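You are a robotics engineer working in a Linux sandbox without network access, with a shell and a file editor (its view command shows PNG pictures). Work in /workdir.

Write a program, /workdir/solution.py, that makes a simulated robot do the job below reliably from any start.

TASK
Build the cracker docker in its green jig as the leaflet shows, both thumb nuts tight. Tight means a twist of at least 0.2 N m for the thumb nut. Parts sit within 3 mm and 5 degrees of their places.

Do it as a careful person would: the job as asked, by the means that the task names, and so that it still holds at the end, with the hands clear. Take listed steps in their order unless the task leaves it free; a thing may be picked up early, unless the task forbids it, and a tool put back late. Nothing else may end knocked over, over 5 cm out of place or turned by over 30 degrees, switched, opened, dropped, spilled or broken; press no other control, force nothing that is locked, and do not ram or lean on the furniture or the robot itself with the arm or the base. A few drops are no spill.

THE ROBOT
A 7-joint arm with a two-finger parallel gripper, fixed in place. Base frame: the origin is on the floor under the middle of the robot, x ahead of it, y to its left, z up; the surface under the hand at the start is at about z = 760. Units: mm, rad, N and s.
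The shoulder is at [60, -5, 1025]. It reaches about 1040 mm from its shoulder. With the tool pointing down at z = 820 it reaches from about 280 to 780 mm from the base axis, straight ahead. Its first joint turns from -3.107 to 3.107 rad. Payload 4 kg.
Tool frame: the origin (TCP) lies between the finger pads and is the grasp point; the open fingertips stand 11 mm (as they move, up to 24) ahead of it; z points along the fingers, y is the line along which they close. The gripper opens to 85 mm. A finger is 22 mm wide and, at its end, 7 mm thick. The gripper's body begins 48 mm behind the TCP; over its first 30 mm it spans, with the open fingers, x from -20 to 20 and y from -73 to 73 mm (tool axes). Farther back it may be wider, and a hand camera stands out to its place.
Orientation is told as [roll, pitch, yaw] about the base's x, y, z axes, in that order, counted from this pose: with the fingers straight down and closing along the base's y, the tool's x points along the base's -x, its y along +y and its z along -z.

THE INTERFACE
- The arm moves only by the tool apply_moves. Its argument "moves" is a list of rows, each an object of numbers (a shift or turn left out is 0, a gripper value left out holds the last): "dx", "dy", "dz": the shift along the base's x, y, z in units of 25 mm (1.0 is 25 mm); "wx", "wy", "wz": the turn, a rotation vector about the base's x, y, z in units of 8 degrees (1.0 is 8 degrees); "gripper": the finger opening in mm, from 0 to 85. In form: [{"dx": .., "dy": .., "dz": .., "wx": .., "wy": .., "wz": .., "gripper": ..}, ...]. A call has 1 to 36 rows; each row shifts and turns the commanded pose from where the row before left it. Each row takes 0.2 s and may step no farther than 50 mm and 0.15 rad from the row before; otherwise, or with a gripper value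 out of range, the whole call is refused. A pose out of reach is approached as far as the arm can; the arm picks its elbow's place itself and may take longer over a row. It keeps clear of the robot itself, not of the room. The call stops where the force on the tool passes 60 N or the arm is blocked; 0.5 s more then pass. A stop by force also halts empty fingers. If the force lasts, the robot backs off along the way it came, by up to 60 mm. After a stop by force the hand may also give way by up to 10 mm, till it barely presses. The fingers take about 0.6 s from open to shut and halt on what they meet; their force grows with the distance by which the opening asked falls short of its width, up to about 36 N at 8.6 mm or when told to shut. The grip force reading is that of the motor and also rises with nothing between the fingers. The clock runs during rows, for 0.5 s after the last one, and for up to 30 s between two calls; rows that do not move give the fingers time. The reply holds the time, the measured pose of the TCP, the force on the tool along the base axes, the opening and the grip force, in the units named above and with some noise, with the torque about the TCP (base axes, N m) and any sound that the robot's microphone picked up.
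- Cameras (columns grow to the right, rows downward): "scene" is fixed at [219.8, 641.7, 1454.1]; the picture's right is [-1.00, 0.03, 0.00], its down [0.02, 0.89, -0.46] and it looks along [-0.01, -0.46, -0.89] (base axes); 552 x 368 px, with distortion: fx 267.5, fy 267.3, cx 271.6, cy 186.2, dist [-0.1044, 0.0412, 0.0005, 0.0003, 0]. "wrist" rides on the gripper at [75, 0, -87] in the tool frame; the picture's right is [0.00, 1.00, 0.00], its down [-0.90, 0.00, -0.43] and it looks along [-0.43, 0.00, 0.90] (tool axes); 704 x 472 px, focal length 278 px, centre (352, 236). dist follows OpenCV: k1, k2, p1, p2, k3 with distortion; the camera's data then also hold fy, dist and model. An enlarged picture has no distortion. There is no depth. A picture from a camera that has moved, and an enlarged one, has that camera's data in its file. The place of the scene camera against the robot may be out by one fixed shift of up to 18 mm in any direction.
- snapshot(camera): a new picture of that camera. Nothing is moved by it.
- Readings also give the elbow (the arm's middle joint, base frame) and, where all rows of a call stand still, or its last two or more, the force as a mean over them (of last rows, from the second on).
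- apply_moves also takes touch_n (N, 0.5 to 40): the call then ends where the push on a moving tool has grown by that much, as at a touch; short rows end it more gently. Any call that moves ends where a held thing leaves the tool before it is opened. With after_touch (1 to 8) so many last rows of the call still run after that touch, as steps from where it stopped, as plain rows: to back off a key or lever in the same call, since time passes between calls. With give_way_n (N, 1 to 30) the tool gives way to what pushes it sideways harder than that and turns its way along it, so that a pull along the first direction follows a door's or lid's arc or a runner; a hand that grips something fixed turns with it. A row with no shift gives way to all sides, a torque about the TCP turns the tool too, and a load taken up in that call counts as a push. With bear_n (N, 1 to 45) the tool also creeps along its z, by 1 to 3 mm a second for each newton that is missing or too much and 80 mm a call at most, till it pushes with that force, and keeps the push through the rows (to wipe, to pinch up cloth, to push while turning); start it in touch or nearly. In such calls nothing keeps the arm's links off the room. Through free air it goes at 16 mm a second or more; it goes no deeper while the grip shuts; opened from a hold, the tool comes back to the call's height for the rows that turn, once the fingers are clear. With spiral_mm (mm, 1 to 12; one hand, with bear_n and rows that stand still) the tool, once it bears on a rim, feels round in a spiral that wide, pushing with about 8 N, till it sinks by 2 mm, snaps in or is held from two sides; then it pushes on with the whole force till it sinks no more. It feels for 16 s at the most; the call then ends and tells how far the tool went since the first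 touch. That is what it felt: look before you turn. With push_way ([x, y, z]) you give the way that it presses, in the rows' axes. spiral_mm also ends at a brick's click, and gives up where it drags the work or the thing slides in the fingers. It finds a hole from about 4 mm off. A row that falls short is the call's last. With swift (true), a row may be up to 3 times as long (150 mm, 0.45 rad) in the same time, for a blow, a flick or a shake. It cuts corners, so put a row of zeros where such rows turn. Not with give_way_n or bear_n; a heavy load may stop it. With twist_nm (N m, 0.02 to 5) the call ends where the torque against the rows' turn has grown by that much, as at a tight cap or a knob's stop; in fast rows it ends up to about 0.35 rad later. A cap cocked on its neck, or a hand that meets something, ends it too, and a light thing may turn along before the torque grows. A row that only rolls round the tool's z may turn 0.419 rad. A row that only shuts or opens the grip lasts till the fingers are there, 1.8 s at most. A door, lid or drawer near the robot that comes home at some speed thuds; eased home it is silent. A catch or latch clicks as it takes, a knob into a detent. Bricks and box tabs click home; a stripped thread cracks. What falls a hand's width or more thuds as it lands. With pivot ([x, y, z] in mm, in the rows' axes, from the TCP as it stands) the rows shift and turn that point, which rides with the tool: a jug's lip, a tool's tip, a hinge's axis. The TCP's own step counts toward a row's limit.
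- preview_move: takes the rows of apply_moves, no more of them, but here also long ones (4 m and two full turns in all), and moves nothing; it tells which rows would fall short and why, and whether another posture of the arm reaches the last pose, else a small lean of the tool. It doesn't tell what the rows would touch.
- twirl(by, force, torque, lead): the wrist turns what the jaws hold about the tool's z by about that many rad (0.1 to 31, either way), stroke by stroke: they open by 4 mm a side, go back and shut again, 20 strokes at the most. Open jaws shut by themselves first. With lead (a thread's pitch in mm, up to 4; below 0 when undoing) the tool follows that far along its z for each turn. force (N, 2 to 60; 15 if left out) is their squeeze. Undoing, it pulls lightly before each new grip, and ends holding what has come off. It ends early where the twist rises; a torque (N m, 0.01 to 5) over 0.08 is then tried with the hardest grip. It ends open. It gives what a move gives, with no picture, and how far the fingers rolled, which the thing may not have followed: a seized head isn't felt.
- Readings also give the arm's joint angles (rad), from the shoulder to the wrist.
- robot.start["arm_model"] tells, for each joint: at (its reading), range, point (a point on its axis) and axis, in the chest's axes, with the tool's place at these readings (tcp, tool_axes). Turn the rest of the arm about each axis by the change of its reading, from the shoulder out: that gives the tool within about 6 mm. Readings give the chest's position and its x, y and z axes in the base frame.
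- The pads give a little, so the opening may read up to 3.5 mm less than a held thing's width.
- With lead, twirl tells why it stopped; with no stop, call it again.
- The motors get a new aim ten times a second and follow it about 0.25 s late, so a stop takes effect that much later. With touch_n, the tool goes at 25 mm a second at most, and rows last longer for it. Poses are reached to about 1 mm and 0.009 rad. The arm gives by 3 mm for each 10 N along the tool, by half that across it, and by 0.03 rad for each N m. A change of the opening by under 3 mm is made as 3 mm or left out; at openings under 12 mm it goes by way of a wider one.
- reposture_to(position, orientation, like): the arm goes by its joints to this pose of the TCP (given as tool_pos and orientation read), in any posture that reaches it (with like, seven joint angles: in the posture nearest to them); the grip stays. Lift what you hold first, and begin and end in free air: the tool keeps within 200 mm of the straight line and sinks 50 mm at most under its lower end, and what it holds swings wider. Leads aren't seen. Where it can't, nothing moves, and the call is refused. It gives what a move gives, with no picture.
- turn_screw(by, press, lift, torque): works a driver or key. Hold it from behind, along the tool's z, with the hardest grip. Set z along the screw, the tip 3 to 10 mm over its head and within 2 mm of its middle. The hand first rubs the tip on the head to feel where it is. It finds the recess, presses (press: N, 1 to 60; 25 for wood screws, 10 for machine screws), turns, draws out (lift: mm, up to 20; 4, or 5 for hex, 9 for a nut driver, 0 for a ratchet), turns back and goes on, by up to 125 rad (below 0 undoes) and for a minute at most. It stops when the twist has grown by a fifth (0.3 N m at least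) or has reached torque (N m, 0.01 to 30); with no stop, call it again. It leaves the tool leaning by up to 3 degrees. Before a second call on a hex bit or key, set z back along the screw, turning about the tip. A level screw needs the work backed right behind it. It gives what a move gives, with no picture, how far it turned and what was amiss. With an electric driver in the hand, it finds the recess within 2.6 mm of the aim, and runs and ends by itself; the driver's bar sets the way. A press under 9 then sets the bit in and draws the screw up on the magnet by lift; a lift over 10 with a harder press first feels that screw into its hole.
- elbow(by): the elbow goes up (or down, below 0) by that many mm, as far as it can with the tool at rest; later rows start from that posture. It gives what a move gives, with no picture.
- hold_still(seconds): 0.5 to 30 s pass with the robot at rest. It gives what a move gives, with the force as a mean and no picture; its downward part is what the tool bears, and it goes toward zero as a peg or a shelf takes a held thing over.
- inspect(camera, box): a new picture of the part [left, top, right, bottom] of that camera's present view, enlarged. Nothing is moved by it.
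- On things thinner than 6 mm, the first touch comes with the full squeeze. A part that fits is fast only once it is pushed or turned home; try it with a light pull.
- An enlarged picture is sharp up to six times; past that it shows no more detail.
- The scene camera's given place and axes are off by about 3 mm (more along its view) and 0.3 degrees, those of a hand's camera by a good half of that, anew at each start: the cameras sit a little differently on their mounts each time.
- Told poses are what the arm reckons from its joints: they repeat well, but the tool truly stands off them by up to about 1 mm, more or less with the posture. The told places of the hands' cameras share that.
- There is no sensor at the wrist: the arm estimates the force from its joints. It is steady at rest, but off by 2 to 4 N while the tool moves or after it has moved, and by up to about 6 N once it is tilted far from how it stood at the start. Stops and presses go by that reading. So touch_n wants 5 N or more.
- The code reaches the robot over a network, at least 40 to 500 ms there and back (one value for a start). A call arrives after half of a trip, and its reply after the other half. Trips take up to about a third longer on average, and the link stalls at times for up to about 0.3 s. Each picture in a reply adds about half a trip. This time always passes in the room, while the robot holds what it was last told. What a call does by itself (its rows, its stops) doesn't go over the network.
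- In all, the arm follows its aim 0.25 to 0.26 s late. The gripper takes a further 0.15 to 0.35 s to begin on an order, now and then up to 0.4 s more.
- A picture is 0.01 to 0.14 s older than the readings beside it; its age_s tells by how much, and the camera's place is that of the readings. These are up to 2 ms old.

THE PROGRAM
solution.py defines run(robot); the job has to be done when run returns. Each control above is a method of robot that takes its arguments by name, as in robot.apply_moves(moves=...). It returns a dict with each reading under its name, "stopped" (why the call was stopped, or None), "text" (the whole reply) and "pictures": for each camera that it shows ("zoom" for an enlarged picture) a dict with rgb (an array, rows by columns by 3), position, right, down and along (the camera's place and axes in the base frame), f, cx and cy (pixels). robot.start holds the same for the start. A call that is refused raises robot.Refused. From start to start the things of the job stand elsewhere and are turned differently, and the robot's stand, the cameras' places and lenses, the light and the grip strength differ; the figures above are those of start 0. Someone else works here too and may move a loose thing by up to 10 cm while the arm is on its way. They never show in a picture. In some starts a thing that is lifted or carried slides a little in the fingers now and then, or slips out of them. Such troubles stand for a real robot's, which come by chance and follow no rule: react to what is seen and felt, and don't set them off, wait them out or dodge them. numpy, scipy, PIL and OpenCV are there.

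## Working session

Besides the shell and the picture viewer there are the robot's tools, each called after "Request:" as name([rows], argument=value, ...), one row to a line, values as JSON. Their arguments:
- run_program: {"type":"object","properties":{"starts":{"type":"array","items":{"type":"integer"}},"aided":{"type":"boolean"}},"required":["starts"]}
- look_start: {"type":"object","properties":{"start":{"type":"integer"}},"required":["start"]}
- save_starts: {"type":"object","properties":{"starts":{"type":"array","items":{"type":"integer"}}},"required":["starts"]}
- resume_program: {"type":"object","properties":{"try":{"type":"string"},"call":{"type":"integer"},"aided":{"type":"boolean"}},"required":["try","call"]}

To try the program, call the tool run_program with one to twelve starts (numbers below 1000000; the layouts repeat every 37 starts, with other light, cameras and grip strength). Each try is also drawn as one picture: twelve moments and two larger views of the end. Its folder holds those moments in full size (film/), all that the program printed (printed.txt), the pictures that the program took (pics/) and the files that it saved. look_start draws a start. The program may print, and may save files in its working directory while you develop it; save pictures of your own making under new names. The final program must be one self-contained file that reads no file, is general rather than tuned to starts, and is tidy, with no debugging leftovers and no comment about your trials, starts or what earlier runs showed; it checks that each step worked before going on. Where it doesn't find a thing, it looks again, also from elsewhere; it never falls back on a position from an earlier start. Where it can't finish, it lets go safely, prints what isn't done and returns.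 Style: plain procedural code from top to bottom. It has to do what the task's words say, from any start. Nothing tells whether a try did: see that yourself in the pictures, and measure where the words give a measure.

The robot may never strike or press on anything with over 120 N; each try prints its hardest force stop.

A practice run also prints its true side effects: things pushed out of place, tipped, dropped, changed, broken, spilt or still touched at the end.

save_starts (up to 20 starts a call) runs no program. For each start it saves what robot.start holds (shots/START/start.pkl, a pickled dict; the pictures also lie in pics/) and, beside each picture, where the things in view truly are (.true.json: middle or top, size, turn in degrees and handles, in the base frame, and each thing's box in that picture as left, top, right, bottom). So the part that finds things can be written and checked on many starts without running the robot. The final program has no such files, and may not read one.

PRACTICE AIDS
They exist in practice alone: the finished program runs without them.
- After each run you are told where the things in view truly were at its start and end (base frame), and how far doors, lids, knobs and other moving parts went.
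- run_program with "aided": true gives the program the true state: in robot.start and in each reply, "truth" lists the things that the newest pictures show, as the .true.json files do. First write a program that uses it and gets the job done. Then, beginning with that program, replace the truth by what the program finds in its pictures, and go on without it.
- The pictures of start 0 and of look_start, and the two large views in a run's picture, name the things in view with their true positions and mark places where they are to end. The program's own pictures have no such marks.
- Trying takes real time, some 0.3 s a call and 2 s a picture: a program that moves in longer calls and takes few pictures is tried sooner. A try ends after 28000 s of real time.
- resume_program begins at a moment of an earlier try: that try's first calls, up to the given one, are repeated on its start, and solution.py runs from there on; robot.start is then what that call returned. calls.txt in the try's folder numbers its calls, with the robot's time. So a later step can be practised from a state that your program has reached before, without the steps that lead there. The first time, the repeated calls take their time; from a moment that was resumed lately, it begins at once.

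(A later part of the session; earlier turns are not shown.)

```bash
cd /workdir; wc -l src/*; ls runs/016_start0 | grep -v jpg; cut -c1-190 runs/016_start0/log.txt | head -150
```

```text
  238 src/1_vision.py
  156 src/2_arm.py
  156 src/3_find.py
  348 src/4_build.py
   47 src/9_debug.py
  945 total
calls.txt
film
film.png
log.txt
pics
printed.txt
solution.py
   7.9   m001 examine<scan<survey<run<<module> jig 0.98 [465.7 380.9 777.7] d [ 1.7  0.3 -2.3] rot [-0.  -0.   2.4]
   7.9   m002 examine<scan<survey<run<<module> frame 0.47 [467.5 380.9 770.5] d [0.7 3.7 0.5] rot [ 0.   0.  -2.3]
   7.9   m003 examine<scan<survey<run<<module> frame 0.29 [-146.   642.3  769.2] d [-1.5  0.7 -0.8] rot [0.  0.  2.4]
   7.9   m004 examine<scan<survey<run<<module> frame 0.28 [-28.1 452.9 770. ] d [ 2.2  3.8 -0. ] rot [ 0.  -0.   1.2]
   7.9   m005 examine<scan<survey<run<<module> frame 0.39 [470.4 425.4 770.3] d [-0.6 -0.5  0.3] rot [ 0.  -0.   2.6]
   7.9   m006 examine<scan<survey<run<<module> frame 0.32 [517.5 377.9 770.5] d [-0.  -1.4  0.5] rot [ 0. -0. -3.]
   7.9   m007 examine<scan<survey<run<<module> frame 0.31 [566.  270.8 770.5] d [-4.4 -7.   0.5] rot [-0.  -0.  -2.2]
   7.9   m008 examine<scan<survey<run<<module> frame 0.32 [ 42.6 553.5 770. ] d [-1.1  0.8  0. ] rot [-0.  -0.  -2.9]
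   7.9   m009 examine<scan<survey<run<<module> frame 0.27 [592.7 308.4 769.9] d [-0.9 -1.1 -0.1] rot [-0.   0.  -1.6]
   7.9   m010 examine<scan<survey<run<<module> frame 0.39 [417.  431.  770.8] d [-5.3 -1.2  0.8] rot [-0.   0.  -3.1]
   7.9   m011 examine<scan<survey<run<<module> frame 0.33 [ 42.8 553.8 771.3] d [ 7.5 -7.4  1.3] rot [-0.  -0.  -2.8]
   7.9   m012 examine<scan<survey<run<<module> frame 0.33 [ 96.9 498.7 769.3] d [ 6.7 -7.6 -0.7] rot [ 0.   0.  -2.9]
   7.9   m013 examine<scan<survey<run<<module> frame 0.28 [541.6 482.3 770.1] d [0.8 5.7 0.1] rot [ 0.   0.  -7.1]
   7.9   m014 examine<scan<survey<run<<module> frame 0.34 [218.4 423.8 769.7] d [-0.8  0.  -0.3] rot [ 0.  -0.   2.5]
   7.9   m015 examine<scan<survey<run<<module> guide wheel 0.90 [ 85.7 619.1 779.5] d [-2.4  3.1 -3.5] rot [-0. -0. -0.]
   7.9   m016 examine<scan<survey<run<<module> guide wheel 0.91 [334.2 516.8 779. ] d [ 1.9  1.3 -4. ] rot [-0. -0. -0.]
   7.9   m017 examine<scan<survey<run<<module> fluted wheel 0.80 [201.8 501.9 781.9] d [-0.5  1.2 -1.1] rot [-0.  0. -0.]
   7.9   m018 examine<scan<survey<run<<module> fluted wheel 0.79 [218.  632.9 782.4] d [-0.2  0.9 -0.6] rot [-0. -0. -0.]
   7.9   m019 examine<scan<survey<run<<module> fluted wheel 0.71 [574.3 224.8 782.2] d [ 2.7 -2.2 -0.8] rot [ 0.  0. -0.]
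   7.9   m020 examine<scan<survey<run<<module> pin drum 0.94 [260.  443.  779.5] d [ 0.3 -0.2 -4.5] rot [ 0.  0. -0.]
   7.9   m021 examine<scan<survey<run<<module> pin drum 0.93 [276.  575.1 780.6] d [-0.8  1.  -3.4] rot [-0.  0.  0.]
   7.9   m022 examine<scan<survey<run<<module> pin drum 0.90 [160.3 692.  781.3] d [-0.3  0.3 -2.7] rot [-0.  0.  0.]
   7.9   m023 examine<scan<survey<run<<module> pin drum 0.89 [144.  560.2 781.2] d [ 0.5 -0.4 -2.8] rot [-0. -0.  0.]
   7.9   m024 examine<scan<survey<run<<module> cheek plate 0.63 [464.3 381.2 776.7] d [ 1.6  0.9 -2.3] rot [-0.  -0.  -2.6]
   7.9   m025 examine<scan<survey<run<<module> sleeve 0.36 [517.8 274.9 813.9] d [ 2.6 -2.4 -0.1] rot [ 0. -0. -0.]
   7.9   m026 examine<scan<survey<run<<module> sleeve 0.43 [127.4 432.3 813.8] d [-1.2 -1.7 -0.2] rot [-0. -0.  0.]
   7.9   m027 examine<scan<survey<run<<module> sleeve 0.39 [539.5 251.4 814.6] d [-0.4 -0.1  0.6] rot [-0. -0.  0.]
   7.9   m028 examine<scan<survey<run<<module> sleeve 0.24 [-116.5  334.1  813.5] d [-0.6 -0.7 -0.5] rot [-0. -0. -0.]
  21.9   m029 examine<scan<survey<run<<module> frame 0.47 [769.7 151.4 773.9] d [-2.6  1.3  3.9] rot [ 0.  -0.  -2.6]
  21.9   m030 examine<scan<survey<run<<module> frame 0.92 [655.2 265.9 767.6] d [ 1.  -0.  -2.4] rot [-0.1  0.   2.3]
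  21.9   m031 examine<scan<survey<run<<module> handle 0.80 [644.5 155.7 791.4] d [ 1.8 -2.1 -2.6] rot [ 0.  -0.   2.5]
  21.9   m032 examine<scan<survey<run<<module> sleeve 0.94 [559.  128.8 812.7] d [ 0.  -1.3 -1.3] rot [-0.  0. -0.]
  21.9   m033 examine<scan<survey<run<<module> sleeve 0.31 [743.2 404.4 814.3] d [1.2 0.4 0.3] rot [-0. -0. -0.]
  21.9   m034 examine<scan<survey<run<<module> sleeve 0.34 [639.9  60.4 814.4] d [-5.5  2.1  0.4] rot [0. 0. 0.]
  21.9   m035 examine<scan<survey<run<<module> sleeve 0.39 [594.5 104.6 814.3] d [-4.9  5.9  0.3] rot [-0.  0. -0.]
  21.9   m036 examine<scan<survey<run<<module> sleeve 0.34 [769.1 341.1 813.2] d [-2.   0.  -0.8] rot [-0.  0. -0.]
  21.9   m037 examine<scan<survey<run<<module> sleeve 0.40 [585.4 119.  814.6] d [0.6 0.2 0.6] rot [-0. -0. -0.]
  21.9   m038 examine<scan<survey<run<<module> sleeve 0.40 [628.3  75.6 814.3] d [0.9 0.5 0.3] rot [-0. -0. -0.]
  21.9   m039 examine<scan<survey<run<<module> sleeve 0.32 [620.  184.9 813.9] d [ 4.9  4.3 -0.1] rot [-0.  0. -0.]
  29.8   m040 examine<scan<survey<run<<module> thumb nut 0.89 [662.6  26.3 777.9] d [ 0.7  0.1 -1.1] rot [-0. -0.  0.]
  29.8   m041 examine<scan<survey<run<<module> thumb nut 0.95 [613.1  75.9 778.1] d [-0.6  0.3 -0.9] rot [-0. -0. -0.]
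  29.8   m042 examine<scan<survey<run<<module> sleeve 0.28 [840.7 220.3 814. ] d [ 1.3  0.2 -0. ] rot [ 0. -0.  0.]
  29.8   m043 examine<scan<survey<run<<module> sleeve 0.43 [768.8 348.  814.2] d [-0.9 -2.4  0.2] rot [-0.  0. -0.]
  33.9   m044 examine<scan<survey<run<<module> sleeve 0.39 [642.9  -1.1 814.6] d [-7.4 -6.3  0.6] rot [-0.  0.  0.]
  33.9   m045 examine<scan<survey<run<<module> sleeve 0.33 [599.6  43.  814.1] d [-4.6 -8.2  0.1] rot [ 0. -0. -0.]
  33.9   m046 examine<scan<survey<run<<module> sleeve 0.14 [ 392.7 -204.7  814.1] d [-0.3  9.2  0.1] rot [ 0. -0.  0.]
  33.9   m047 examine<scan<survey<run<<module> sleeve 0.35 [600.1  43.1 813.7] d [-1.8  0.8 -0.3] rot [ 0. -0. -0.]
  33.9   m048 examine<scan<survey<run<<module> sleeve 0.25 [650.9 111.  814.1] d [-8.4  8.   0.1] rot [0. 0. 0.]
  33.9   m049 examine<scan<survey<run<<module> sleeve 0.39 [ 544.9 -130.2  813.3] d [-0.9  2.8 -0.7] rot [ 0.  0. -0.]
  38.5   m050 examine<scan<survey<run<<module> sleeve 0.91 [514.4 174.9 811.2] d [ 0.7  1.1 -2.8] rot [0. 0. 0.]
  45.1   m051 calibrate<run<<module><_run_code jig 0.96 [466.  380.5 778.4] d [ 1.9 -1.2 -1.6] rot [0.  0.  0.1]
  49.4   m052 calibrate<run<<module><_run_code jig 0.97 [466.2 380.8 778.3] d [ 2.2 -0.9 -1.7] rot [0. 0. 0.]
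  53.6   m053 calibrate<run<<module><_run_code jig 0.97 [465.8 381.  777.6] d [ 1.7 -0.7 -2.4] rot [0. 0. 0.]
  53.6 lens error [-0.3 -0.1 -1.9] [('jig', array([466., 381., 780.])), ('guide wheel', array([ 87., 618., 783.])), ('guide wheel', array([333., 517., 783.])), ('fluted wheel', array([202., 
  53.6 STEP 0 ('frame', 0.0, 0) [654.  266.4 770. ] lean 12 turn 90 side 1 heading 90 real 109
  63.2   m054 examine<look_again<pick_up<fit_part frame 0.84 [654.6 266.3 769.8] d [ 0.5 -0.1 -0.2] rot [-0.   0.1  0.2]
  68.0   m055 examine<look_again<pick_up<fit_part frame 0.85 [654.7 265.8 769.9] d [ 0.1 -0.5 -0.1] rot [-0.   0.1 -0.1]
  72.5   pick_up True op 71.6 q [0.154, 0.808, -0.501, 1.082, 0.321, 1.122, 0.195] elbow z 1317.8
  77.3   m056 measure_site<bring_over<fit_part<run jig 0.86 [466.  380.6 778.8] d [ 0.  -0.1 -1.2] rot [-0.   0.  -0.1]
  77.3   m057 measure_held<bring_over<fit_part<run frame 0.78 [404.  371.2 841. ] d [ 0.5  0.6 -0.3] rot [-0.1  0.2 -0.1]
  80.5   bring_over True op 71.6 q [0.445, 0.607, -0.485, 1.548, 0.372, 0.855, -0.26] elbow z 1372.1
  81.9   lower 9 got 8.9 mouth [-0.4 -0.  -0. ] F [-1.2, 0.9, -4.3] op 71.6
  83.1   lower -1.0 got 1.1 mouth [-0.2 -1.2  0. ] F [1.3, 2.1, 1.0] op 71.6
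  88.3   m058 is_seated<fit_part<run<<module><_run_cod frame 0.77 [465.8 381.  779.8] d [-0.1  0.4  1. ] rot [-0.1  0.2  0.1]
  88.3 STEP 1 ('guide wheel', -30.0, 10) [ 86.7 618.2 783. ] lean 30 turn 0 side -1 heading 48 real 161
  96.7   m059 examine<look_again<pick_up<fit_part guide wheel 0.92 [ 88.  617.3 782.4] d [ 1.3 -0.8 -0.6] rot [-0.  0. -0.]
 101.5   m060 examine<look_again<pick_up<fit_part guide wheel 0.90 [ 87.6 617.1 783. ] d [-0.4 -0.2 -0. ] rot [-0.  0.  0.]
 106.3   pick_up True op 56.1 q [1.6, 0.759, -0.213, 1.606, 0.97, 0.688, -1.651] elbow z 1331.1
 112.7   m061 measure_site<bring_over<fit_part<run studs 0.93 [466.1 380.5 925.5] d [ 0.1 -0.2  1.7] rot [-0. -0.  0.]
 112.7   m062 measure_held<bring_over<fit_part<run guide wheel 0.87 [383.3 409.6 959.6] d [ 0.9 -0.9 -0.1] rot [ 0.   0.6 -0. ]
 115.7   bring_over True op 56.1 q [1.133, 0.756, 0.086, 1.169, 0.463, 1.401, -1.977] elbow z 1330.8
 117.1   lower 158.0 got 158.0 mouth [-0.2 -0.4 -0. ] F [1.5, 1.1, 1.1] op 56.1
 118.5   lower 143.0 got 142.6 mouth [-0.  -0.3 -0. ] F [2.1, 1.1, 1.5] op 56.1
 123.6   lower 35.9 got 36.7 mouth [-0.  0. -0.] F [1.7, 1.5, -0.8] op 56.1
 129.7   m063 is_seated<fit_part<run<<module><_run_cod guide wheel 0.78 [444.7 401.4 788.5] d [-0.3 -0.3 -2. ] rot [ 0.1  0.1 -0. ]
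 129.7 STEP 2 ('pin drum', -30.0, 30) [160.5 690.7 784. ] lean 30 turn 0 side -1 heading 102 real 225
 139.5   m064 examine<look_again<pick_up<fit_part pin drum 0.87 [160.9 690.4 782.7] d [ 0.4 -0.3 -1.3] rot [-0. -0. -0.]
 144.2   m065 examine<look_again<pick_up<fit_part pin drum 0.85 [161.  690.7 783.2] d [ 0.1  0.2 -0.8] rot [-0.  0. -0.]
 148.7   pick_up True op 47.2 q [0.939, 0.956, -0.735, 1.421, 0.735, 0.508, -0.08] elbow z 1271.1
 156.5   m066 measure_site<bring_over<fit_part<run studs 0.95 [465.8 380.4 925.8] d [-0.2 -0.   0.2] rot [-0.  -0.   0.2]
 156.5   m067 measure_held<bring_over<fit_part<run pin drum 0.88 [381.  411.1 969. ] d [ 0.4  0.  -0.7] rot [-0.  -0.7 -0. ]
 159.5   bring_over True op 47.2 q [1.122, 0.733, 0.087, 1.166, 0.442, 1.4, -1.953] elbow z 1336.9
 160.9   lower 168.0 got 167.6 mouth [ 0.5  0.  -0. ] F [0.9, 1.3, 1.5] op 47.2
 162.2   lower 153.0 got 152.9 mouth [-0.6  0.  -0. ] F [0.6, 3.1, 1.0] op 47.2
 167.8   lower 36.6 got 38.2 mouth [-0.6  0.4 -0. ] F [0.8, 2.4, 1.0] op 47.2
 173.8   m068 is_seated<fit_part<run<<module><_run_cod pin drum 0.80 [444.2 401.4 809.7] d [-0.4 -0.2 -1. ] rot [ 0. -0.  0.]
 173.8 STEP 3 ('fluted wheel', -30.0, 40) [217.9 632.7 783. ] lean 30 turn 0 side -1 heading 36 real 299
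 181.9   m069 examine<look_again<pick_up<fit_part fluted wheel 0.84 [218.9 632.3 783.1] d [ 1.  -0.4  0.1] rot [-0. -0. -0.]
 186.4   m070 examine<look_again<pick_up<fit_part fluted wheel 0.76 [219.4 632.3 783. ] d [ 0.5  0.  -0. ] rot [ 0. -0.  0.]
 190.8   pick_up True op 53.1 q [1.422, 0.81, -0.164, 1.482, 0.876, 0.7, -1.536] elbow z 1316.1
 196.9   m071 measure_site<bring_over<fit_part<run studs 0.94 [465.9 380.1 925.8] d [ 0.1 -0.3 -0. ] rot [0.  0.  0.3]
 196.9   m072 measure_held<bring_over<fit_part<run fluted wheel 0.77 [382.8 410.8 959.4] d [ 0.2  0.  -0.3] rot [-0.  -1.1 -0. ]
 199.9   bring_over True op 53.1 q [1.117, 0.737, 0.079, 1.189, 0.442, 1.375, -1.963] elbow z 1336.1
 201.3   lower 158.0 got 157.5 mouth [-0.1  0.3 -0. ] F [0.7, 2.0, 1.7] op 53.1
 202.8   lower 143.0 got 143.5 mouth [-0.2 -0.6 -0. ] F [0.5, 1.0, 0.0] op 53.1
 207.8   lower 39.0 got 39.1 mouth [-0.3 -0.6 -0. ] F [0.1, 2.9, 0.7] op 53.1
 213.6   m073 is_seated<fit_part<run<<module><_run_cod fluted wheel 0.67 [444.  401.5 820.5] d [-0.5  0.2 -0.3] rot [-0.  0. -0.]
 213.6 STEP 4 ('pin drum', -30.0, 60) [276.1 575.2 780. ] lean 30 turn 0 side -1 heading 109 real 357
 223.6   m074 examine<look_again<pick_up<fit_part pin drum 0.91 [276.1 573.9 782. ] d [-0.1 -1.3  2. ] rot [-0. -0. -0.]
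 228.4   m075 examine<look_again<pick_up<fit_part pin drum 0.85 [276.3 574.4 783.3] d [ 0.2  0.3 -0.7] rot [-0.  0. -0.]
 232.9   pick_up True op 48.3 q [0.483, 0.963, -0.935, 1.609, 0.654, 0.534, 0.386] elbow z 1268.9
 240.9   m076 measure_site<bring_over<fit_part<run studs 0.93 [465.8 380.5 925.9] d [-0.   0.3  0.2] rot [-0. -0. -0.]
 240.9   m077 measure_held<bring_over<fit_part<run pin drum 0.84 [382.1 410.6 969.3] d [ 0.1  0.1 -0.7] rot [ 0.  -0.8  0. ]
 243.9   bring_over True op 48.3 q [1.117, 0.731, 0.068, 1.168, 0.457, 1.407, -1.953] elbow z 1337.9
 245.3   lower 168.0 got 168.1 mouth [ 0.4  0.1 -0. ] F [-0.8, 2.2, 2.1] op 48.3
 246.9   lower 153.0 got 152.8 mouth [ 0.3 -0.4 -0. ] F [1.3, 2.7, 0.5] op 48.3
 251.5   lower 59.0 got 59.3 mouth [-0.4  0.1 -0. ] F [0.3, 1.9, 0.6] op 48.3
 257.3   m078 is_seated<fit_part<run<<module><_run_cod pin drum 0.72 [444.  401.5 839.4] d [-0.5 -0.1 -1.5] rot [-0. -0. -0.]
 257.3 STEP 5 ('fluted wheel', -30.0, 70) [573.5 225.5 783. ] lean 30 turn 0 side -1 heading 64 real 408
 265.9   m079 examine<look_again<pick_up<fit_part fluted wheel 0.80 [576.9 223.5 782.3] d [ 3.5 -2.  -0.7] rot [-0. -0. -0.]
 270.7   m080 examine<look_again<pick_up<fit_part fluted wheel 0.78 [577.1 223.5 782.5] d [ 0.1 -0.1 -0.5] rot [ 0. -0. -0.]
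 275.7   pick_up True op 51.2 q [-0.407, 0.906, -0.96, 1.787, 0.709, 0.447, 0.319] elbow z 1288.1
 282.7   m081 measure_site<bring_over<fit_part<run studs 0.94 [465.5 380.3 925.6] d [-0.3 -0.2 -0.3] rot [0. 0. 0.]
 282.7   m082 measure_held<bring_over<fit_part<run fluted wheel 0.75 [382.6 409.8 959. ] d [ 0.5 -0.3 -0.6] rot [-0.  -1.1 -0. ]
 285.6   bring_over True op 51.2 q [1.185, 0.742, 0.208, 1.185, 0.365, 1.358, -1.909] elbow z 1334.1
 287.0   lower 158.0 got 158.0 mouth [ 1.3  0.2 -0. ] F [1.3, 2.3, 1.4] op 51.2
 288.6   lower 143.0 got 142.5 mouth [-0.1 -0.2 -0. ] F [-1.3, -0.4, -1.9] op 51.2
 292.4   lower 69.0 got 69.4 mouth [-0.5  0.1 -0. ] F [0.4, 1.6, -0.8] op 51.2
 298.0   m083 is_seated<fit_part<run<<module><_run_cod fluted wheel 0.68 [444.1 401.2 849.5] d [-0.1 -0.2 -1. ] rot [ 0.  -0.1  0. ]
 298.0 STEP 6 ('pin drum', -30.0, 90) [143.8 560.4 780. ] lean 30 turn 0 side -1 heading 41 real 452
 306.0   m084 examine<look_again<pick_up<fit_part pin drum 0.83 [145.4 558.9 782.9] d [ 1.5 -1.5  2.9] rot [-0. -0.  0.]
 310.8   m085 examine<look_again<pick_up<fit_part pin drum 0.83 [145.5 558.9 783.9] d [ 0.1 -0.  -0.1] rot [-0. -0.  0.]
 315.1   pick_up True op 48.7 q [1.644, 0.658, -0.007, 1.803, 0.909, 0.538, -1.691] elbow z 1358.0
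 321.3   m086 measure_site<bring_over<fit_part<run studs 0.94 [465.6 380.3 925.9] d [0.1 0.  0.3] rot [-0.  -0.  -0.1]
 321.3   m087 measure_held<bring_over<fit_part<run pin drum 0.85 [381.4 409.7 969. ] d [ 0.3 -0.2 -0.2] rot [ 0.  -0.8  0. ]
 324.2   bring_over True op 48.7 q [1.187, 0.738, 0.216, 1.162, 0.354, 1.386, -1.89] elbow z 1335.0
 325.6   lower 168.0 got 166.9 mouth [-0.5  0.  -0. ] F [-0.3, 1.3, 0.8] op 48.7
 327.0   lower 153.0 got 153.4 mouth [ 0.6 -0.5 -0. ] F [2.0, 3.0, 0.5] op 48.7
 330.5   lower 89.0 got 88.8 mouth [ 0.3  0.2 -0. ] F [3.2, 0.9, 0.3] op 48.7
 336.1   m088 is_seated<fit_part<run<<module><_run_cod pin drum 0.75 [444.  401.7 869. ] d [-0.3  0.2 -1.8] rot [-0. -0.  0.]
 336.1 STEP 7 ('fluted wheel', -30.0, 100) [201.8 501.9 783. ] lean 30 turn 0 side -1 heading 34 real 492
 343.9   m089 examine<look_again<pick_up<fit_part fluted wheel 0.82 [203.3 501.  783.1] d [ 1.5 -0.9  0.1] rot [-0. -0.  0.]
 348.4   m090 examine<look_again<pick_up<fit_part fluted wheel 0.80 [203.3 501.  783.3] d [ 0.1 -0.   0.3] rot [ 0. -0.  0.]
 353.3   pick_up True op 52.7 q [1.597, 0.592, 0.075, 1.96, 0.974, 0.454, -1.808] elbow z 1374.0
 359.3   m091 measure_site<bring_over<fit_part<run studs 0.94 [465.8 380.4 925.7] d [ 0.2  0.  -0.2] rot [0.  0.  0.2]
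 359.3   m092 measure_held<bring_over<fit_part<run fluted wheel 0.75 [382.8 409.3 959.3] d [ 0.5 -0.1  0.1] rot [ 0.  -1.2  0. ]
 362.2   bring_over True op 52.7 q [1.187, 0.74, 0.213, 1.19, 0.358, 1.351, -1.899] elbow z 1334.0
 363.6   lower 158.0 got 157.6 mouth [-0.1  0.1 -0. ] F [0.1, 2.1, 0.8] op 52.7
 365.0   lower 143.0 got 142.7 mouth [-0.4 -0.  -0. ] F [1.2, 2.2, 0.9] op 52.7
 367.6   lower 99.0 got 98.6 mouth [-0.3 -0.2 -0. ] F [-0.2, 2.8, 0.1] op 52.7
 373.0   m093 is_seated<fit_part<run<<module><_run_cod fluted wheel 0.66 [443.9 401.3 879. ] d [-0.5 -0.1 -1.6] rot [-0.  -0.1 -0. ]
 373.0 STEP 8 ('pin drum', -30.0, 120) [260. 443. 780.] lean 30 turn 0 side -1 heading 26 real 543
 380.8   m094 examine<look_again<pick_up<fit_part pin drum 0.89 [261.  442.4 782.9] d [ 1.  -0.7  2.9] rot [-0. -0.  0.]
 385.5   m095 examine<look_again<pick_up<fit_part pin drum 0.87 [261.1 442.6 783.4] d [ 0.   0.2 -0.6] rot [-0. -0.  0.]
 390.4   pick_up True op 46.4 q [1.513, 0.545, 0.138, 2.072, 1.037, 0.403, -1.902] elbow z 1384.0
 396.1   m096 measure_site<bring_over<fit_part<run studs 0.93 [465.6 380.5 925.8] d [-0.2  0.2  0.2] rot [ 0. -0.  0.]
 396.1   m097 measure_held<bring_over<fit_part<run pin drum 0.84 [381.8 408.8 969.6] d [ 0.2 -0.  -0.1] rot [-0.  -0.6 -0. ]
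 399.1   bring_over True op 46.4 q [1.173, 0.735, 0.19, 1.168, 0.372, 1.384, -1.899] elbow z 1336.0
 400.5   lower 168.0 got 167.6 mouth [ 0.1  0.5 -0. ] F [0.0, 1.9, 0.3] op 46.4
 401.9   lower 153.0 got 153.1 mouth [-0.1  0.7 -0. ] F [1.1, 2.6, 0.4] op 46.4
```

View /workdir/runs/016_start0/film.png

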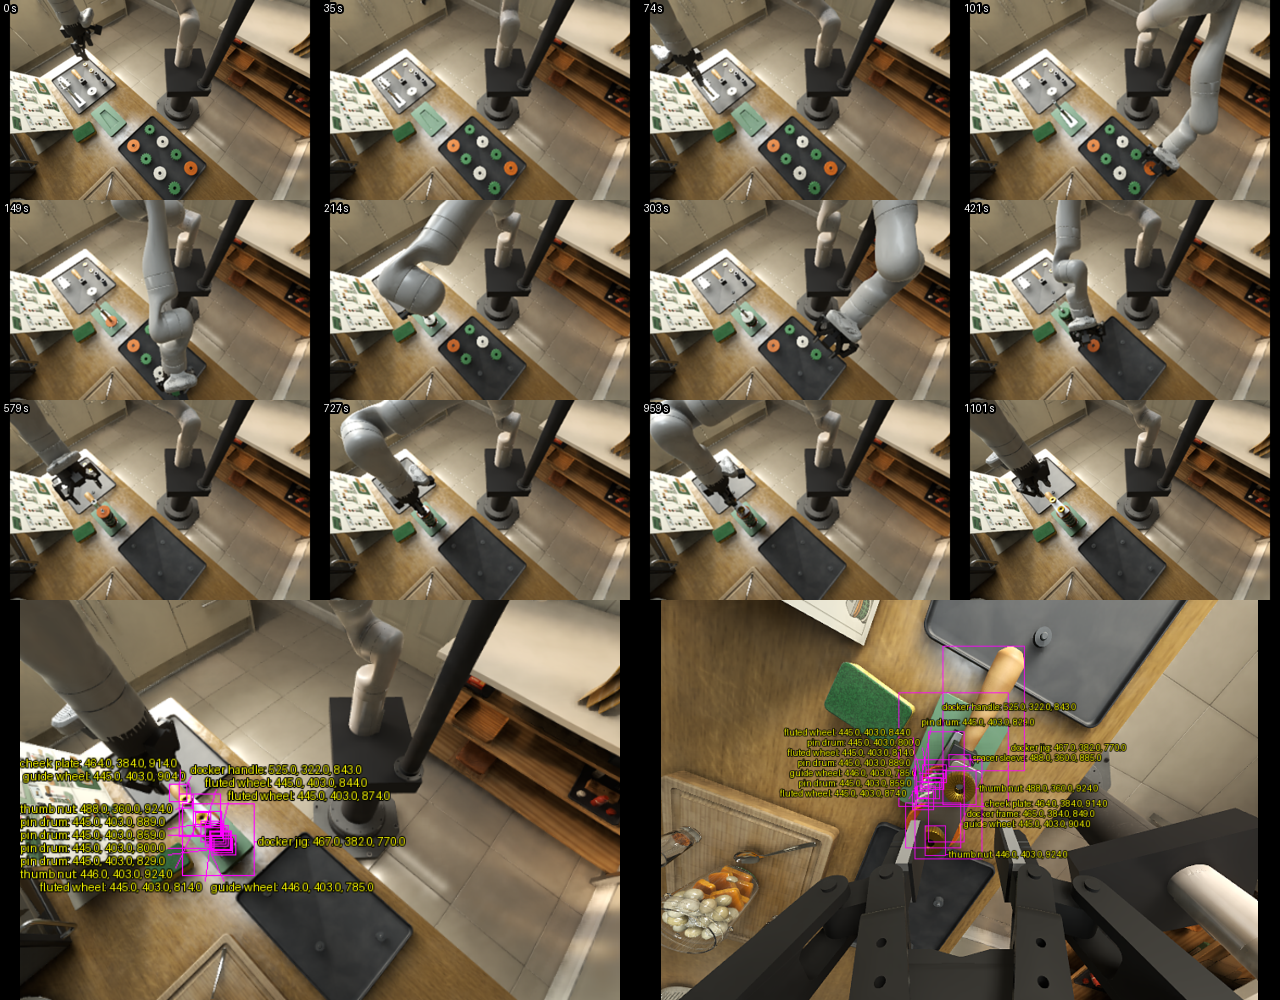

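```bash
cd /workdir && sed -n '151,$p' runs/016_start0/log.txt | sed -E 's/<(fit_part|run|<module>|_run_cod[a-z]*)//g' | cut -c1-170; ls -la --time-style=full-iso runs/016_start0/ | head -5; nproc; ps aux | head -20
```

```text
 404.1   lower 119.0 got 119.0 mouth [-0.3 -0.5 -0. ] F [-0.2, 0.3, -1.0] op 46.4
 409.3   m098 is_seated pin drum 0.86 [444.1 401.8 898.8] d [-0.1  0.2 -2. ] rot [ 0.  -0.1 -0. ]
 409.3 STEP 9 ('guide wheel', -30.0, 130) [332.8 516.7 783. ] lean 30 turn 0 side -1 heading 102 real 607
 418.9   m099 examine<look_again<pick_up guide wheel 0.91 [333.7 516.2 782.4] d [ 0.9 -0.6 -0.6] rot [-0. -0.  0.]
 423.7   m100 examine<look_again<pick_up guide wheel 0.90 [333.9 516.1 782.6] d [ 0.2 -0.1 -0.4] rot [-0.  0. -0.]
 428.7   pick_up True op 54.0 q [0.358, 0.878, -0.838, 1.717, 0.492, 0.431, 0.499] elbow z 1296.8
 436.5   m101 measure_site<bring_over studs 0.92 [465.8 380.5 925.8] d [ 0.2 -0.  -0. ] rot [ 0. -0. -0.]
 436.5   m102 measure_held<bring_over guide wheel 0.85 [382.9 409.3 959.3] d [ 0.5 -0.2 -0.4] rot [-0.   0.6  0. ]
 439.5   bring_over True op 54.0 q [1.208, 0.752, 0.236, 1.187, 0.367, 1.356, -1.906] elbow z 1331.1
 440.9   lower 158.0 got 158.1 mouth [ 0.8 -0.5 -0. ] F [0.7, 1.9, 2.7] op 54.0
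 442.5   lower 143.0 got 143.0 mouth [-0.7  0.1 -0. ] F [0.0, 2.2, 0.2] op 54.0
 443.9   lower 129.0 got 128.7 mouth [-0.  -0.1 -0. ] F [0.9, 5.4, -0.2] op 54.0
 448.9   m103 is_seated guide wheel 0.92 [444.  401.4 908.2] d [-0.4 -0.1 -2.7] rot [ 0.   0.1 -0. ]
 448.9 STEP 10 ('sleeve', 30.0, 50) [558.7 129.5 814. ] lean 0 turn 0 side -1 heading 15 real 674
 457.0   m104 examine<look_again<pick_up sleeve 0.95 [558.9 128.  812.6] d [ 0.2 -1.6 -1.4] rot [0. 0. 0.]
 461.6   m105 examine<look_again<pick_up sleeve 0.94 [559.  127.9 813.6] d [-0.5 -0.2 -0.4] rot [ 0.  0. -0.]
 466.0   pick_up True op 22.1 q [0.183, 0.661, -0.108, 1.506, 0.082, 0.983, -0.063] elbow z 1357.0
 471.6   m106 measure_site<bring_over studs 0.81 [465.9 380.7 925.3] d [ 0.2  0.2 -0.5] rot [-0. -0. -0.]
 471.6   m107 measure_held<bring_over sleeve 0.88 [425.1 366.7 998.9] d [ 0.2  0.  -0.7] rot [-0.2  0.4  0. ]
 474.6   bring_over True op 22.1 q [0.733, 0.63, 0.068, 1.134, -0.038, 1.374, -1.45] elbow z 1363.7
 476.0   lower 198.0 got 197.6 mouth [-0.1 -0.3 -0. ] F [-0.3, 2.3, 0.2] op 22.1
 477.4   lower 183.0 got 182.4 mouth [-0.4 -0.4 -0. ] F [0.2, 2.7, 0.3] op 22.1
 481.8   lower 96.9 got 96.4 mouth [ 0.1 -0.3 -0. ] F [-0.2, 2.0, -0.2] op 22.1
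 487.2   m108 is_seated sleeve 0.73 [487.1 359.4 829.4] d [-0.2 -0.3 -0.9] rot [-0.1  0.4  0. ]
 487.2 STEP 11 ('handle', 30.0, 80) [643.2 157.  794. ] lean 0 turn 0 side -1 heading 0 real 738
 494.3   m109 examine<look_again<pick_up handle 0.93 [644.1 156.1 794.1] d [ 0.9 -0.9  0.1] rot [ 0.   0.  -0.1]
 499.1   m110 examine<look_again<pick_up handle 0.90 [644.6 156.  794.6] d [ 0.5 -0.1  0.6] rot [-0.   0.  -0.1]
 503.5   pick_up True op 30.0 q [0.302, 0.862, 0.082, 1.143, -0.063, 1.14, -1.009] elbow z 1297.9
 509.1   m111 measure_site<bring_over studs 0.80 [465.7 380.8 925.4] d [-0.2  0.   0.1] rot [ 0. -0.  0.]
 509.1   m112 measure_held<bring_over handle 0.86 [424.8 366.9 981.2] d [ 0.6 -0.5  0.2] rot [-0.   1.  -0.2]
 512.1   bring_over True op 30.0 q [0.731, 0.644, 0.04, 1.169, -0.005, 1.326, -1.475] elbow z 1360.8
 513.5   lower 178.0 got 177.8 mouth [-0.3 -0.1 -0. ] F [-0.6, 0.8, -1.7] op 30.0
 514.9   lower 163.0 got 163.5 mouth [ 0.3  0.4 -0. ] F [0.2, 1.4, -0.7] op 30.0
 518.4   lower 94.6 got 94.5 mouth [ 0.1 -0.1 -0. ] F [0.1, 4.6, -0.1] op 30.0
 523.8   m113 is_seated handle 0.83 [486.4 359.7 858.6] d [-0.6  0.  -1.7] rot [-0.   0.4 -0.1]
 523.8 STEP 12 ('sleeve', 30.0, 130) [514.6 175.1 810. ] lean 0 turn 0 side -1 heading 21 real 804
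 531.4   m114 examine<look_again<pick_up sleeve 0.92 [512.8 173.9 812.4] d [-1.8 -1.2  2.4] rot [ 0.  0. -0.]
 536.2   m115 examine<look_again<pick_up sleeve 0.92 [513.2 174.  813.7] d [-0.4 -0.2 -0.3] rot [-0.  0. -0.]
 540.6   pick_up True op 21.2 q [0.248, 0.607, -0.185, 1.621, 0.134, 0.925, -0.108] elbow z 1370.9
 546.4   m116 measure_site<bring_over studs 0.84 [465.7 380.7 925.3] d [-0.  -0.1 -0.1] rot [ 0.  -0.  -0.1]
 546.4   m117 measure_held<bring_over sleeve 0.84 [423.7 368.2 998.3] d [-0.6  0.6 -1.3] rot [ 0.1 -0.2  0. ]
 549.3   bring_over True op 21.2 q [0.696, 0.637, 0.0, 1.121, 0.0, 1.384, -1.482] elbow z 1362.9
 550.7   lower 198.0 got 197.9 mouth [ 0.6  0.  -0. ] F [0.6, 2.6, 0.4] op 21.2
 552.1   lower 183.0 got 183.1 mouth [-0.1  0.9 -0. ] F [-0.5, 1.9, -0.9] op 21.2
 555.1   lower 129.0 got 129.1 mouth [-0.3 -0.5 -0. ] F [0.5, -0.3, 0.0] op 21.2
 560.3   m118 is_seated sleeve 0.78 [487.3 359.5 910.1] d [ 0.3 -0.  -0.2] rot [0.  0.5 0. ]
 560.3 STEP 13 ('cheek plate', 0.0, 136.5) [462.7 382.  779. ] lean 20 turn 180 side 1 heading 180 real 859
 571.3   move failed [466.8 377.8 849.3] err [ 6.2  3.1 33.3] [0.169, 0.923, -0.846, 1.302, 0.37, 1.117, 1.447]
 573.5   move failed [473.  380.9 970. ] err [ -6.4  -2.4 -32.8] [0.15, 0.89, -0.906, 1.204, 0.319, 1.285, 1.449]
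 575.3   pick_up False op 85.3 q [0.15, 0.89, -0.906, 1.204, 0.319, 1.285, 1.449] elbow z 1293.1
 587.2   m119 examine<scan<survey<find<pick_up cheek plate 0.98 [768.3 151.3 775.9] d [ 2.4 -2.4 -3.1] rot [ 0.   0.  -2.7]
 587.2 STEP 13 ('cheek plate', 0.0, 136.5) [765.9 152.8 779. ] lean 20 turn 0 side -1 heading 0 real 906
 597.1   m120 examine<look_again<pick_up cheek plate 0.97 [767.9 152.7 778.9] d [ 2.1 -0.1 -0.1] rot [-0.  0. -0.]
 602.0   m121 examine<look_again<pick_up cheek plate 0.97 [767.8 153.  779.5] d [-0.2  0.3  0.5] rot [-0.  0. -0.]
 606.9   pick_up True op 38.4 q [0.421, 1.077, 0.211, 0.771, 0.141, 1.159, -1.166] elbow z 1223.0
 613.0   m122 measure_site<bring_over studs 0.88 [465.8 380.8 925.4] d [0.2 0.1 0.2] rot [ 0. -0. -0.]
 613.0   m123 measure_held<bring_over cheek plate 0.90 [403.7 388.2 955.3] d [ 0.5 -0.  -0.7] rot [-0.   0.9 -0. ]
 616.0   bring_over True op 38.4 q [1.075, 0.691, 0.22, 1.211, 0.237, 1.304, -1.758] elbow z 1348.1
 617.4   lower 154.0 got 154.5 mouth [ 0.4 -0.3 -0. ] F [1.4, 1.3, -0.2] op 38.4
 619.0   lower 135.5 got 136.1 mouth [-0.3  0.1 -0. ] F [0.4, 1.9, 3.6] op 38.4
 624.0   m124 is_seated cheek plate 0.91 [465.5 380.4 916.5] d [-0.4 -0.4 -0.5] rot [ 0.2  0.6 -0.1]
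 624.0 STEP 14 ('thumb nut', -30.0, 151.5) [662.3  26.3 779. ] lean 0 turn 220 side 1 heading 3 real 973
 632.3   m125 examine<look_again<pick_up thumb nut 0.80 [661.4  25.8 778.4] d [-0.9 -0.5 -0.6] rot [ 0. -0.  0.]
 636.9   m126 examine<look_again<pick_up thumb nut 0.78 [661.4  26.  778.7] d [-0.3  0.2 -0.3] rot [0. 0. 0.]
 641.4   pick_up True op 26.9 q [0.017, 0.871, -0.049, 1.159, 0.038, 1.115, -0.024] elbow z 1296.1
 649.8   m127 measure_site<bring_over studs 0.88 [465.5 381.4 925.1] d [-0.4  0.6 -0.3] rot [-0.  -0.  -0.1]
 649.8   m128 measure_held<bring_over thumb nut 0.71 [492.7 359.6 964.6] d [-0.2 -0.2 -0.9] rot [ 0.   0.4 -0. ]
 652.8   bring_over True op 26.9 q [0.45, 0.77, -0.761, 1.159, 0.504, 1.405, 1.909] elbow z 1330.0
 654.2   lower 163.5 got 162.8 mouth [ 0.4 -0.1 -0. ] F [0.1, 1.0, -0.9] op 26.9
 655.2   lower 158.0 got 158.5 mouth [-0.1  0.7 -0. ] F [-0.5, 1.8, 0.4] op 26.9
 655.2   m129 measure_held<start_nut thumb nut 0.77 [444.7 402.  938.8] d [0.4 0.  0.1] rot [-0.   0.3  0. ]
 662.8   start_nut True op 26.9 q [0.997, 0.665, 0.356, 1.239, -0.223, 1.272, -2.206] elbow z 1354.1
 664.8   m130 tighten thumb nut 0.76 [444.4 402.9 938.1] d [ 0.2  0.4 -0.5] rot [ 0. -0. -0.]
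 727.0   ! ['fingers rolled: 13.439'] [445.1 402.8 945.3] op 39.9 F [-0.4, 2.8, -1.3]
 727.0   m131 tighten thumb nut 0.76 [445.3 403.1 935.3] d [ 0.9  0.2 -2.8] rot [-0.  0.  0.]
 800.9   ! ['fingers rolled: 15.708'] [444.9 403.6 945.7] op 39.9 F [-0.6, 2.5, -0.3]
 800.9   m132 tighten thumb nut 0.74 [444.8 403.4 932.5] d [-0.5  0.3 -2.9] rot [-0. -0.  0.]
 840.8   ! ['fingers rolled: 4.381', 'stopped: the twist at the wrist rose to the torque asked for'] [445.  402.7 946. ] op 38.9 F [-0.7, 2.3, -0.1]
 840.8   m133 tighten thumb nut 0.77 [443.9 402.  931.3] d [-0.9 -1.4 -1.2] rot [-0.  0. -0.]
 854.8   ! ['fingers rolled: 0.349', 'stopped: the twist at the wrist rose to the torque asked for'] [444.  402.9 944.3] op 40.7 F [0.9, 2.3, -1.0]
 854.8   m134 tighten thumb nut 0.77 [444.3 402.5 931.3] d [0.4 0.5 0. ] rot [-0.  0. -0.]
 854.8   tighten True op 40.7 q [0.822, 0.665, 0.03, 1.236, -0.021, 1.243, -1.019] elbow z 1356.2
 857.1 STEP 15 ('thumb nut', 30.0, 151.5) [613.   75.8 779. ] lean 0 turn 220 side 1 heading 8 real 1712
 865.0   m135 examine<look_again<pick_up thumb nut 0.80 [611.8  75.4 778.3] d [-1.3 -0.4 -0.7] rot [0. 0. 0.]
 869.8   m136 examine<look_again<pick_up thumb nut 0.80 [612.1  75.  778.7] d [-0.  -0.4 -0.3] rot [0. 0. 0.]
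 874.1   pick_up True op 26.9 q [0.133, 0.77, -0.009, 1.374, 0.012, 0.998, -0.007] elbow z 1326.7
 882.3   m137 measure_site<bring_over stud 0.84 [486.4 360.  925.2] d [-0.4 -0.2  0. ] rot [-0. -0.  0.]
 882.3   m138 measure_held<bring_over thumb nut 0.72 [534.3 317.7 965. ] d [ 0.1 -0.2 -0.7] rot [-0.   0.2  0. ]
 885.2   bring_over True op 26.9 q [0.367, 0.747, -0.689, 1.169, 0.456, 1.372, 2.044] elbow z 1336.9
 886.6   lower 163.5 got 162.4 mouth [-0.2  0.1 -0. ] F [0.7, 1.8, 0.0] op 26.9
 887.6   lower 158.0 got 158.5 mouth [-0.1  0.3 -0. ] F [-0.2, 2.6, 1.8] op 26.9
 887.6   m139 measure_held<start_nut thumb nut 0.77 [486.7 359.8 938.6] d [ 0.3  0.1 -0.1] rot [-0.   0.2  0. ]
 895.5   start_nut True op 26.9 q [0.911, 0.675, 0.408, 1.232, -0.267, 1.281, -2.059] elbow z 1350.9
 897.3   m140 tighten thumb nut 0.78 [486.4 360.9 937.8] d [ 0.1  0.9 -0.8] rot [-0. -0. -0.]
 959.1   ! ['fingers rolled: 13.614'] [487.6 361.1 944.9] op 39.7 F [-1.9, 0.8, 0.5]
 959.1   m141 tighten thumb nut 0.75 [486.9 360.8 935.4] d [ 0.4 -0.  -2.4] rot [-0.  0.  0.]
1033.0   ! ['fingers rolled: 15.708'] [486.2 359.5 946.1] op 40.7 F [-0.8, 1.6, 0.9]
1033.0   m142 tighten thumb nut 0.75 [486.9 360.2 932.2] d [ 0.  -0.6 -3.2] rot [-0. -0.  0.]
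1082.7   ! ['fingers rolled: 4.643', 'stopped: the twist at the wrist rose to the torque asked for'] [487.2 359.6 945.1] op 40.7 F [-0.2, 1.7, -0.9]
1082.7   m143 tighten thumb nut 0.73 [486.9 359.5 931.4] d [-0.  -0.8 -0.9] rot [-0.  0.  0.]
1096.5   ! ['fingers rolled: 0.017', 'stopped: the twist at the wrist rose to the torque asked for'] [487.6 359.7 944.3] op 39.3 F [0.4, 2.3, -1.4]
1096.5   m144 tighten thumb nut 0.74 [486.8 359.4 931.2] d [-0.1 -0.1 -0.2] rot [-0.  0.  0.]
1096.5   tighten True op 39.3 q [0.745, 0.67, 0.093, 1.227, -0.063, 1.251, -0.984] elbow z 1354.0
total 12552
drwxr-xr-x  4 agent agent    4096 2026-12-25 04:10:31.670458922 +0000 .
drwxr-xr-x 18 agent agent    4096 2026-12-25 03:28:25.170352359 +0000 ..
-rw-r--r--  1 agent agent    9762 1970-01-01 00:00:00.000000000 +0000 calls.txt
drwxr-xr-x  2 agent agent    4096 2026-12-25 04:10:31.506458915 +0000 film
2
USER       PID %CPU %MEM    VSZ   RSS TTY      STAT START   TIME COMMAND
root         1  0.2  0.3  65492 13560 ?        S<Ll 01:26   0:21 /process_api --firecracker-init --addr 0.0.0.0:2024 --max-ws-buffer-size 32768 --block-local-connections --log-vsock-port 5002 --control-vsock-port 5001 --listen-vsock-port 2024 --tcp-readiness-only --auth-required
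root         2  0.0  0.0      0     0 ?        S    01:26   0:00 [kthreadd]
root         3  0.0  0.0      0     0 ?        S    01:26   0:00 [pool_workqueue_release]
root         4  0.0  0.0      0     0 ?        I<   01:26   0:00 [kworker/R-rcu_gp]
root         5  0.0  0.0      0     0 ?        I<   01:26   0:00 [kworker/R-sync_wq]
root         6  0.0  0.0      0     0 ?        I<   01:26   0:00 [kworker/R-kvfree_rcu_reclaim]
root         7  0.0  0.0      0     0 ?        I<   01:26   0:00 [kworker/R-slub_flushwq]
root         8  0.0  0.0      0     0 ?        I<   01:26   0:00 [kworker/R-netns]
root        10  0.0  0.0      0     0 ?        I<   01:26   0:00 [kworker/0:0H-kblockd]
root        12  0.0  0.0      0     0 ?        I    01:26   0:00 [kworker/u8:0-events_unbound]
root        13  0.0  0.0      0     0 ?        I<   01:26   0:00 [kworker/R-mm_percpu_wq]
root        14  0.0  0.0      0     0 ?        S    01:26   0:00 [ksoftirqd/0]
root        15  0.0  0.0      0     0 ?        I    01:26   0:00 [rcu_preempt]
root        16  0.0  0.0      0     0 ?        S    01:26   0:00 [rcu_exp_par_gp_kthread_worker/0]
root        17  0.0  0.0      0     0 ?        S    01:26   0:00 [rcu_exp_gp_kthread_worker]
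root        18  0.0  0.0      0     0 ?        S    01:26   0:00 [migration/0]
root        19  0.0  0.0      0     0 ?        I<   01:26   0:00 [kworker/R-vmap_drain]
root        20  0.0  0.0      0     0 ?        I<   01:26   0:00 [kworker/R-vmap_drain_helpers]
root        21  0.0  0.0      0     0 ?        S    01:26   0:00 [cpuhp/0]
```

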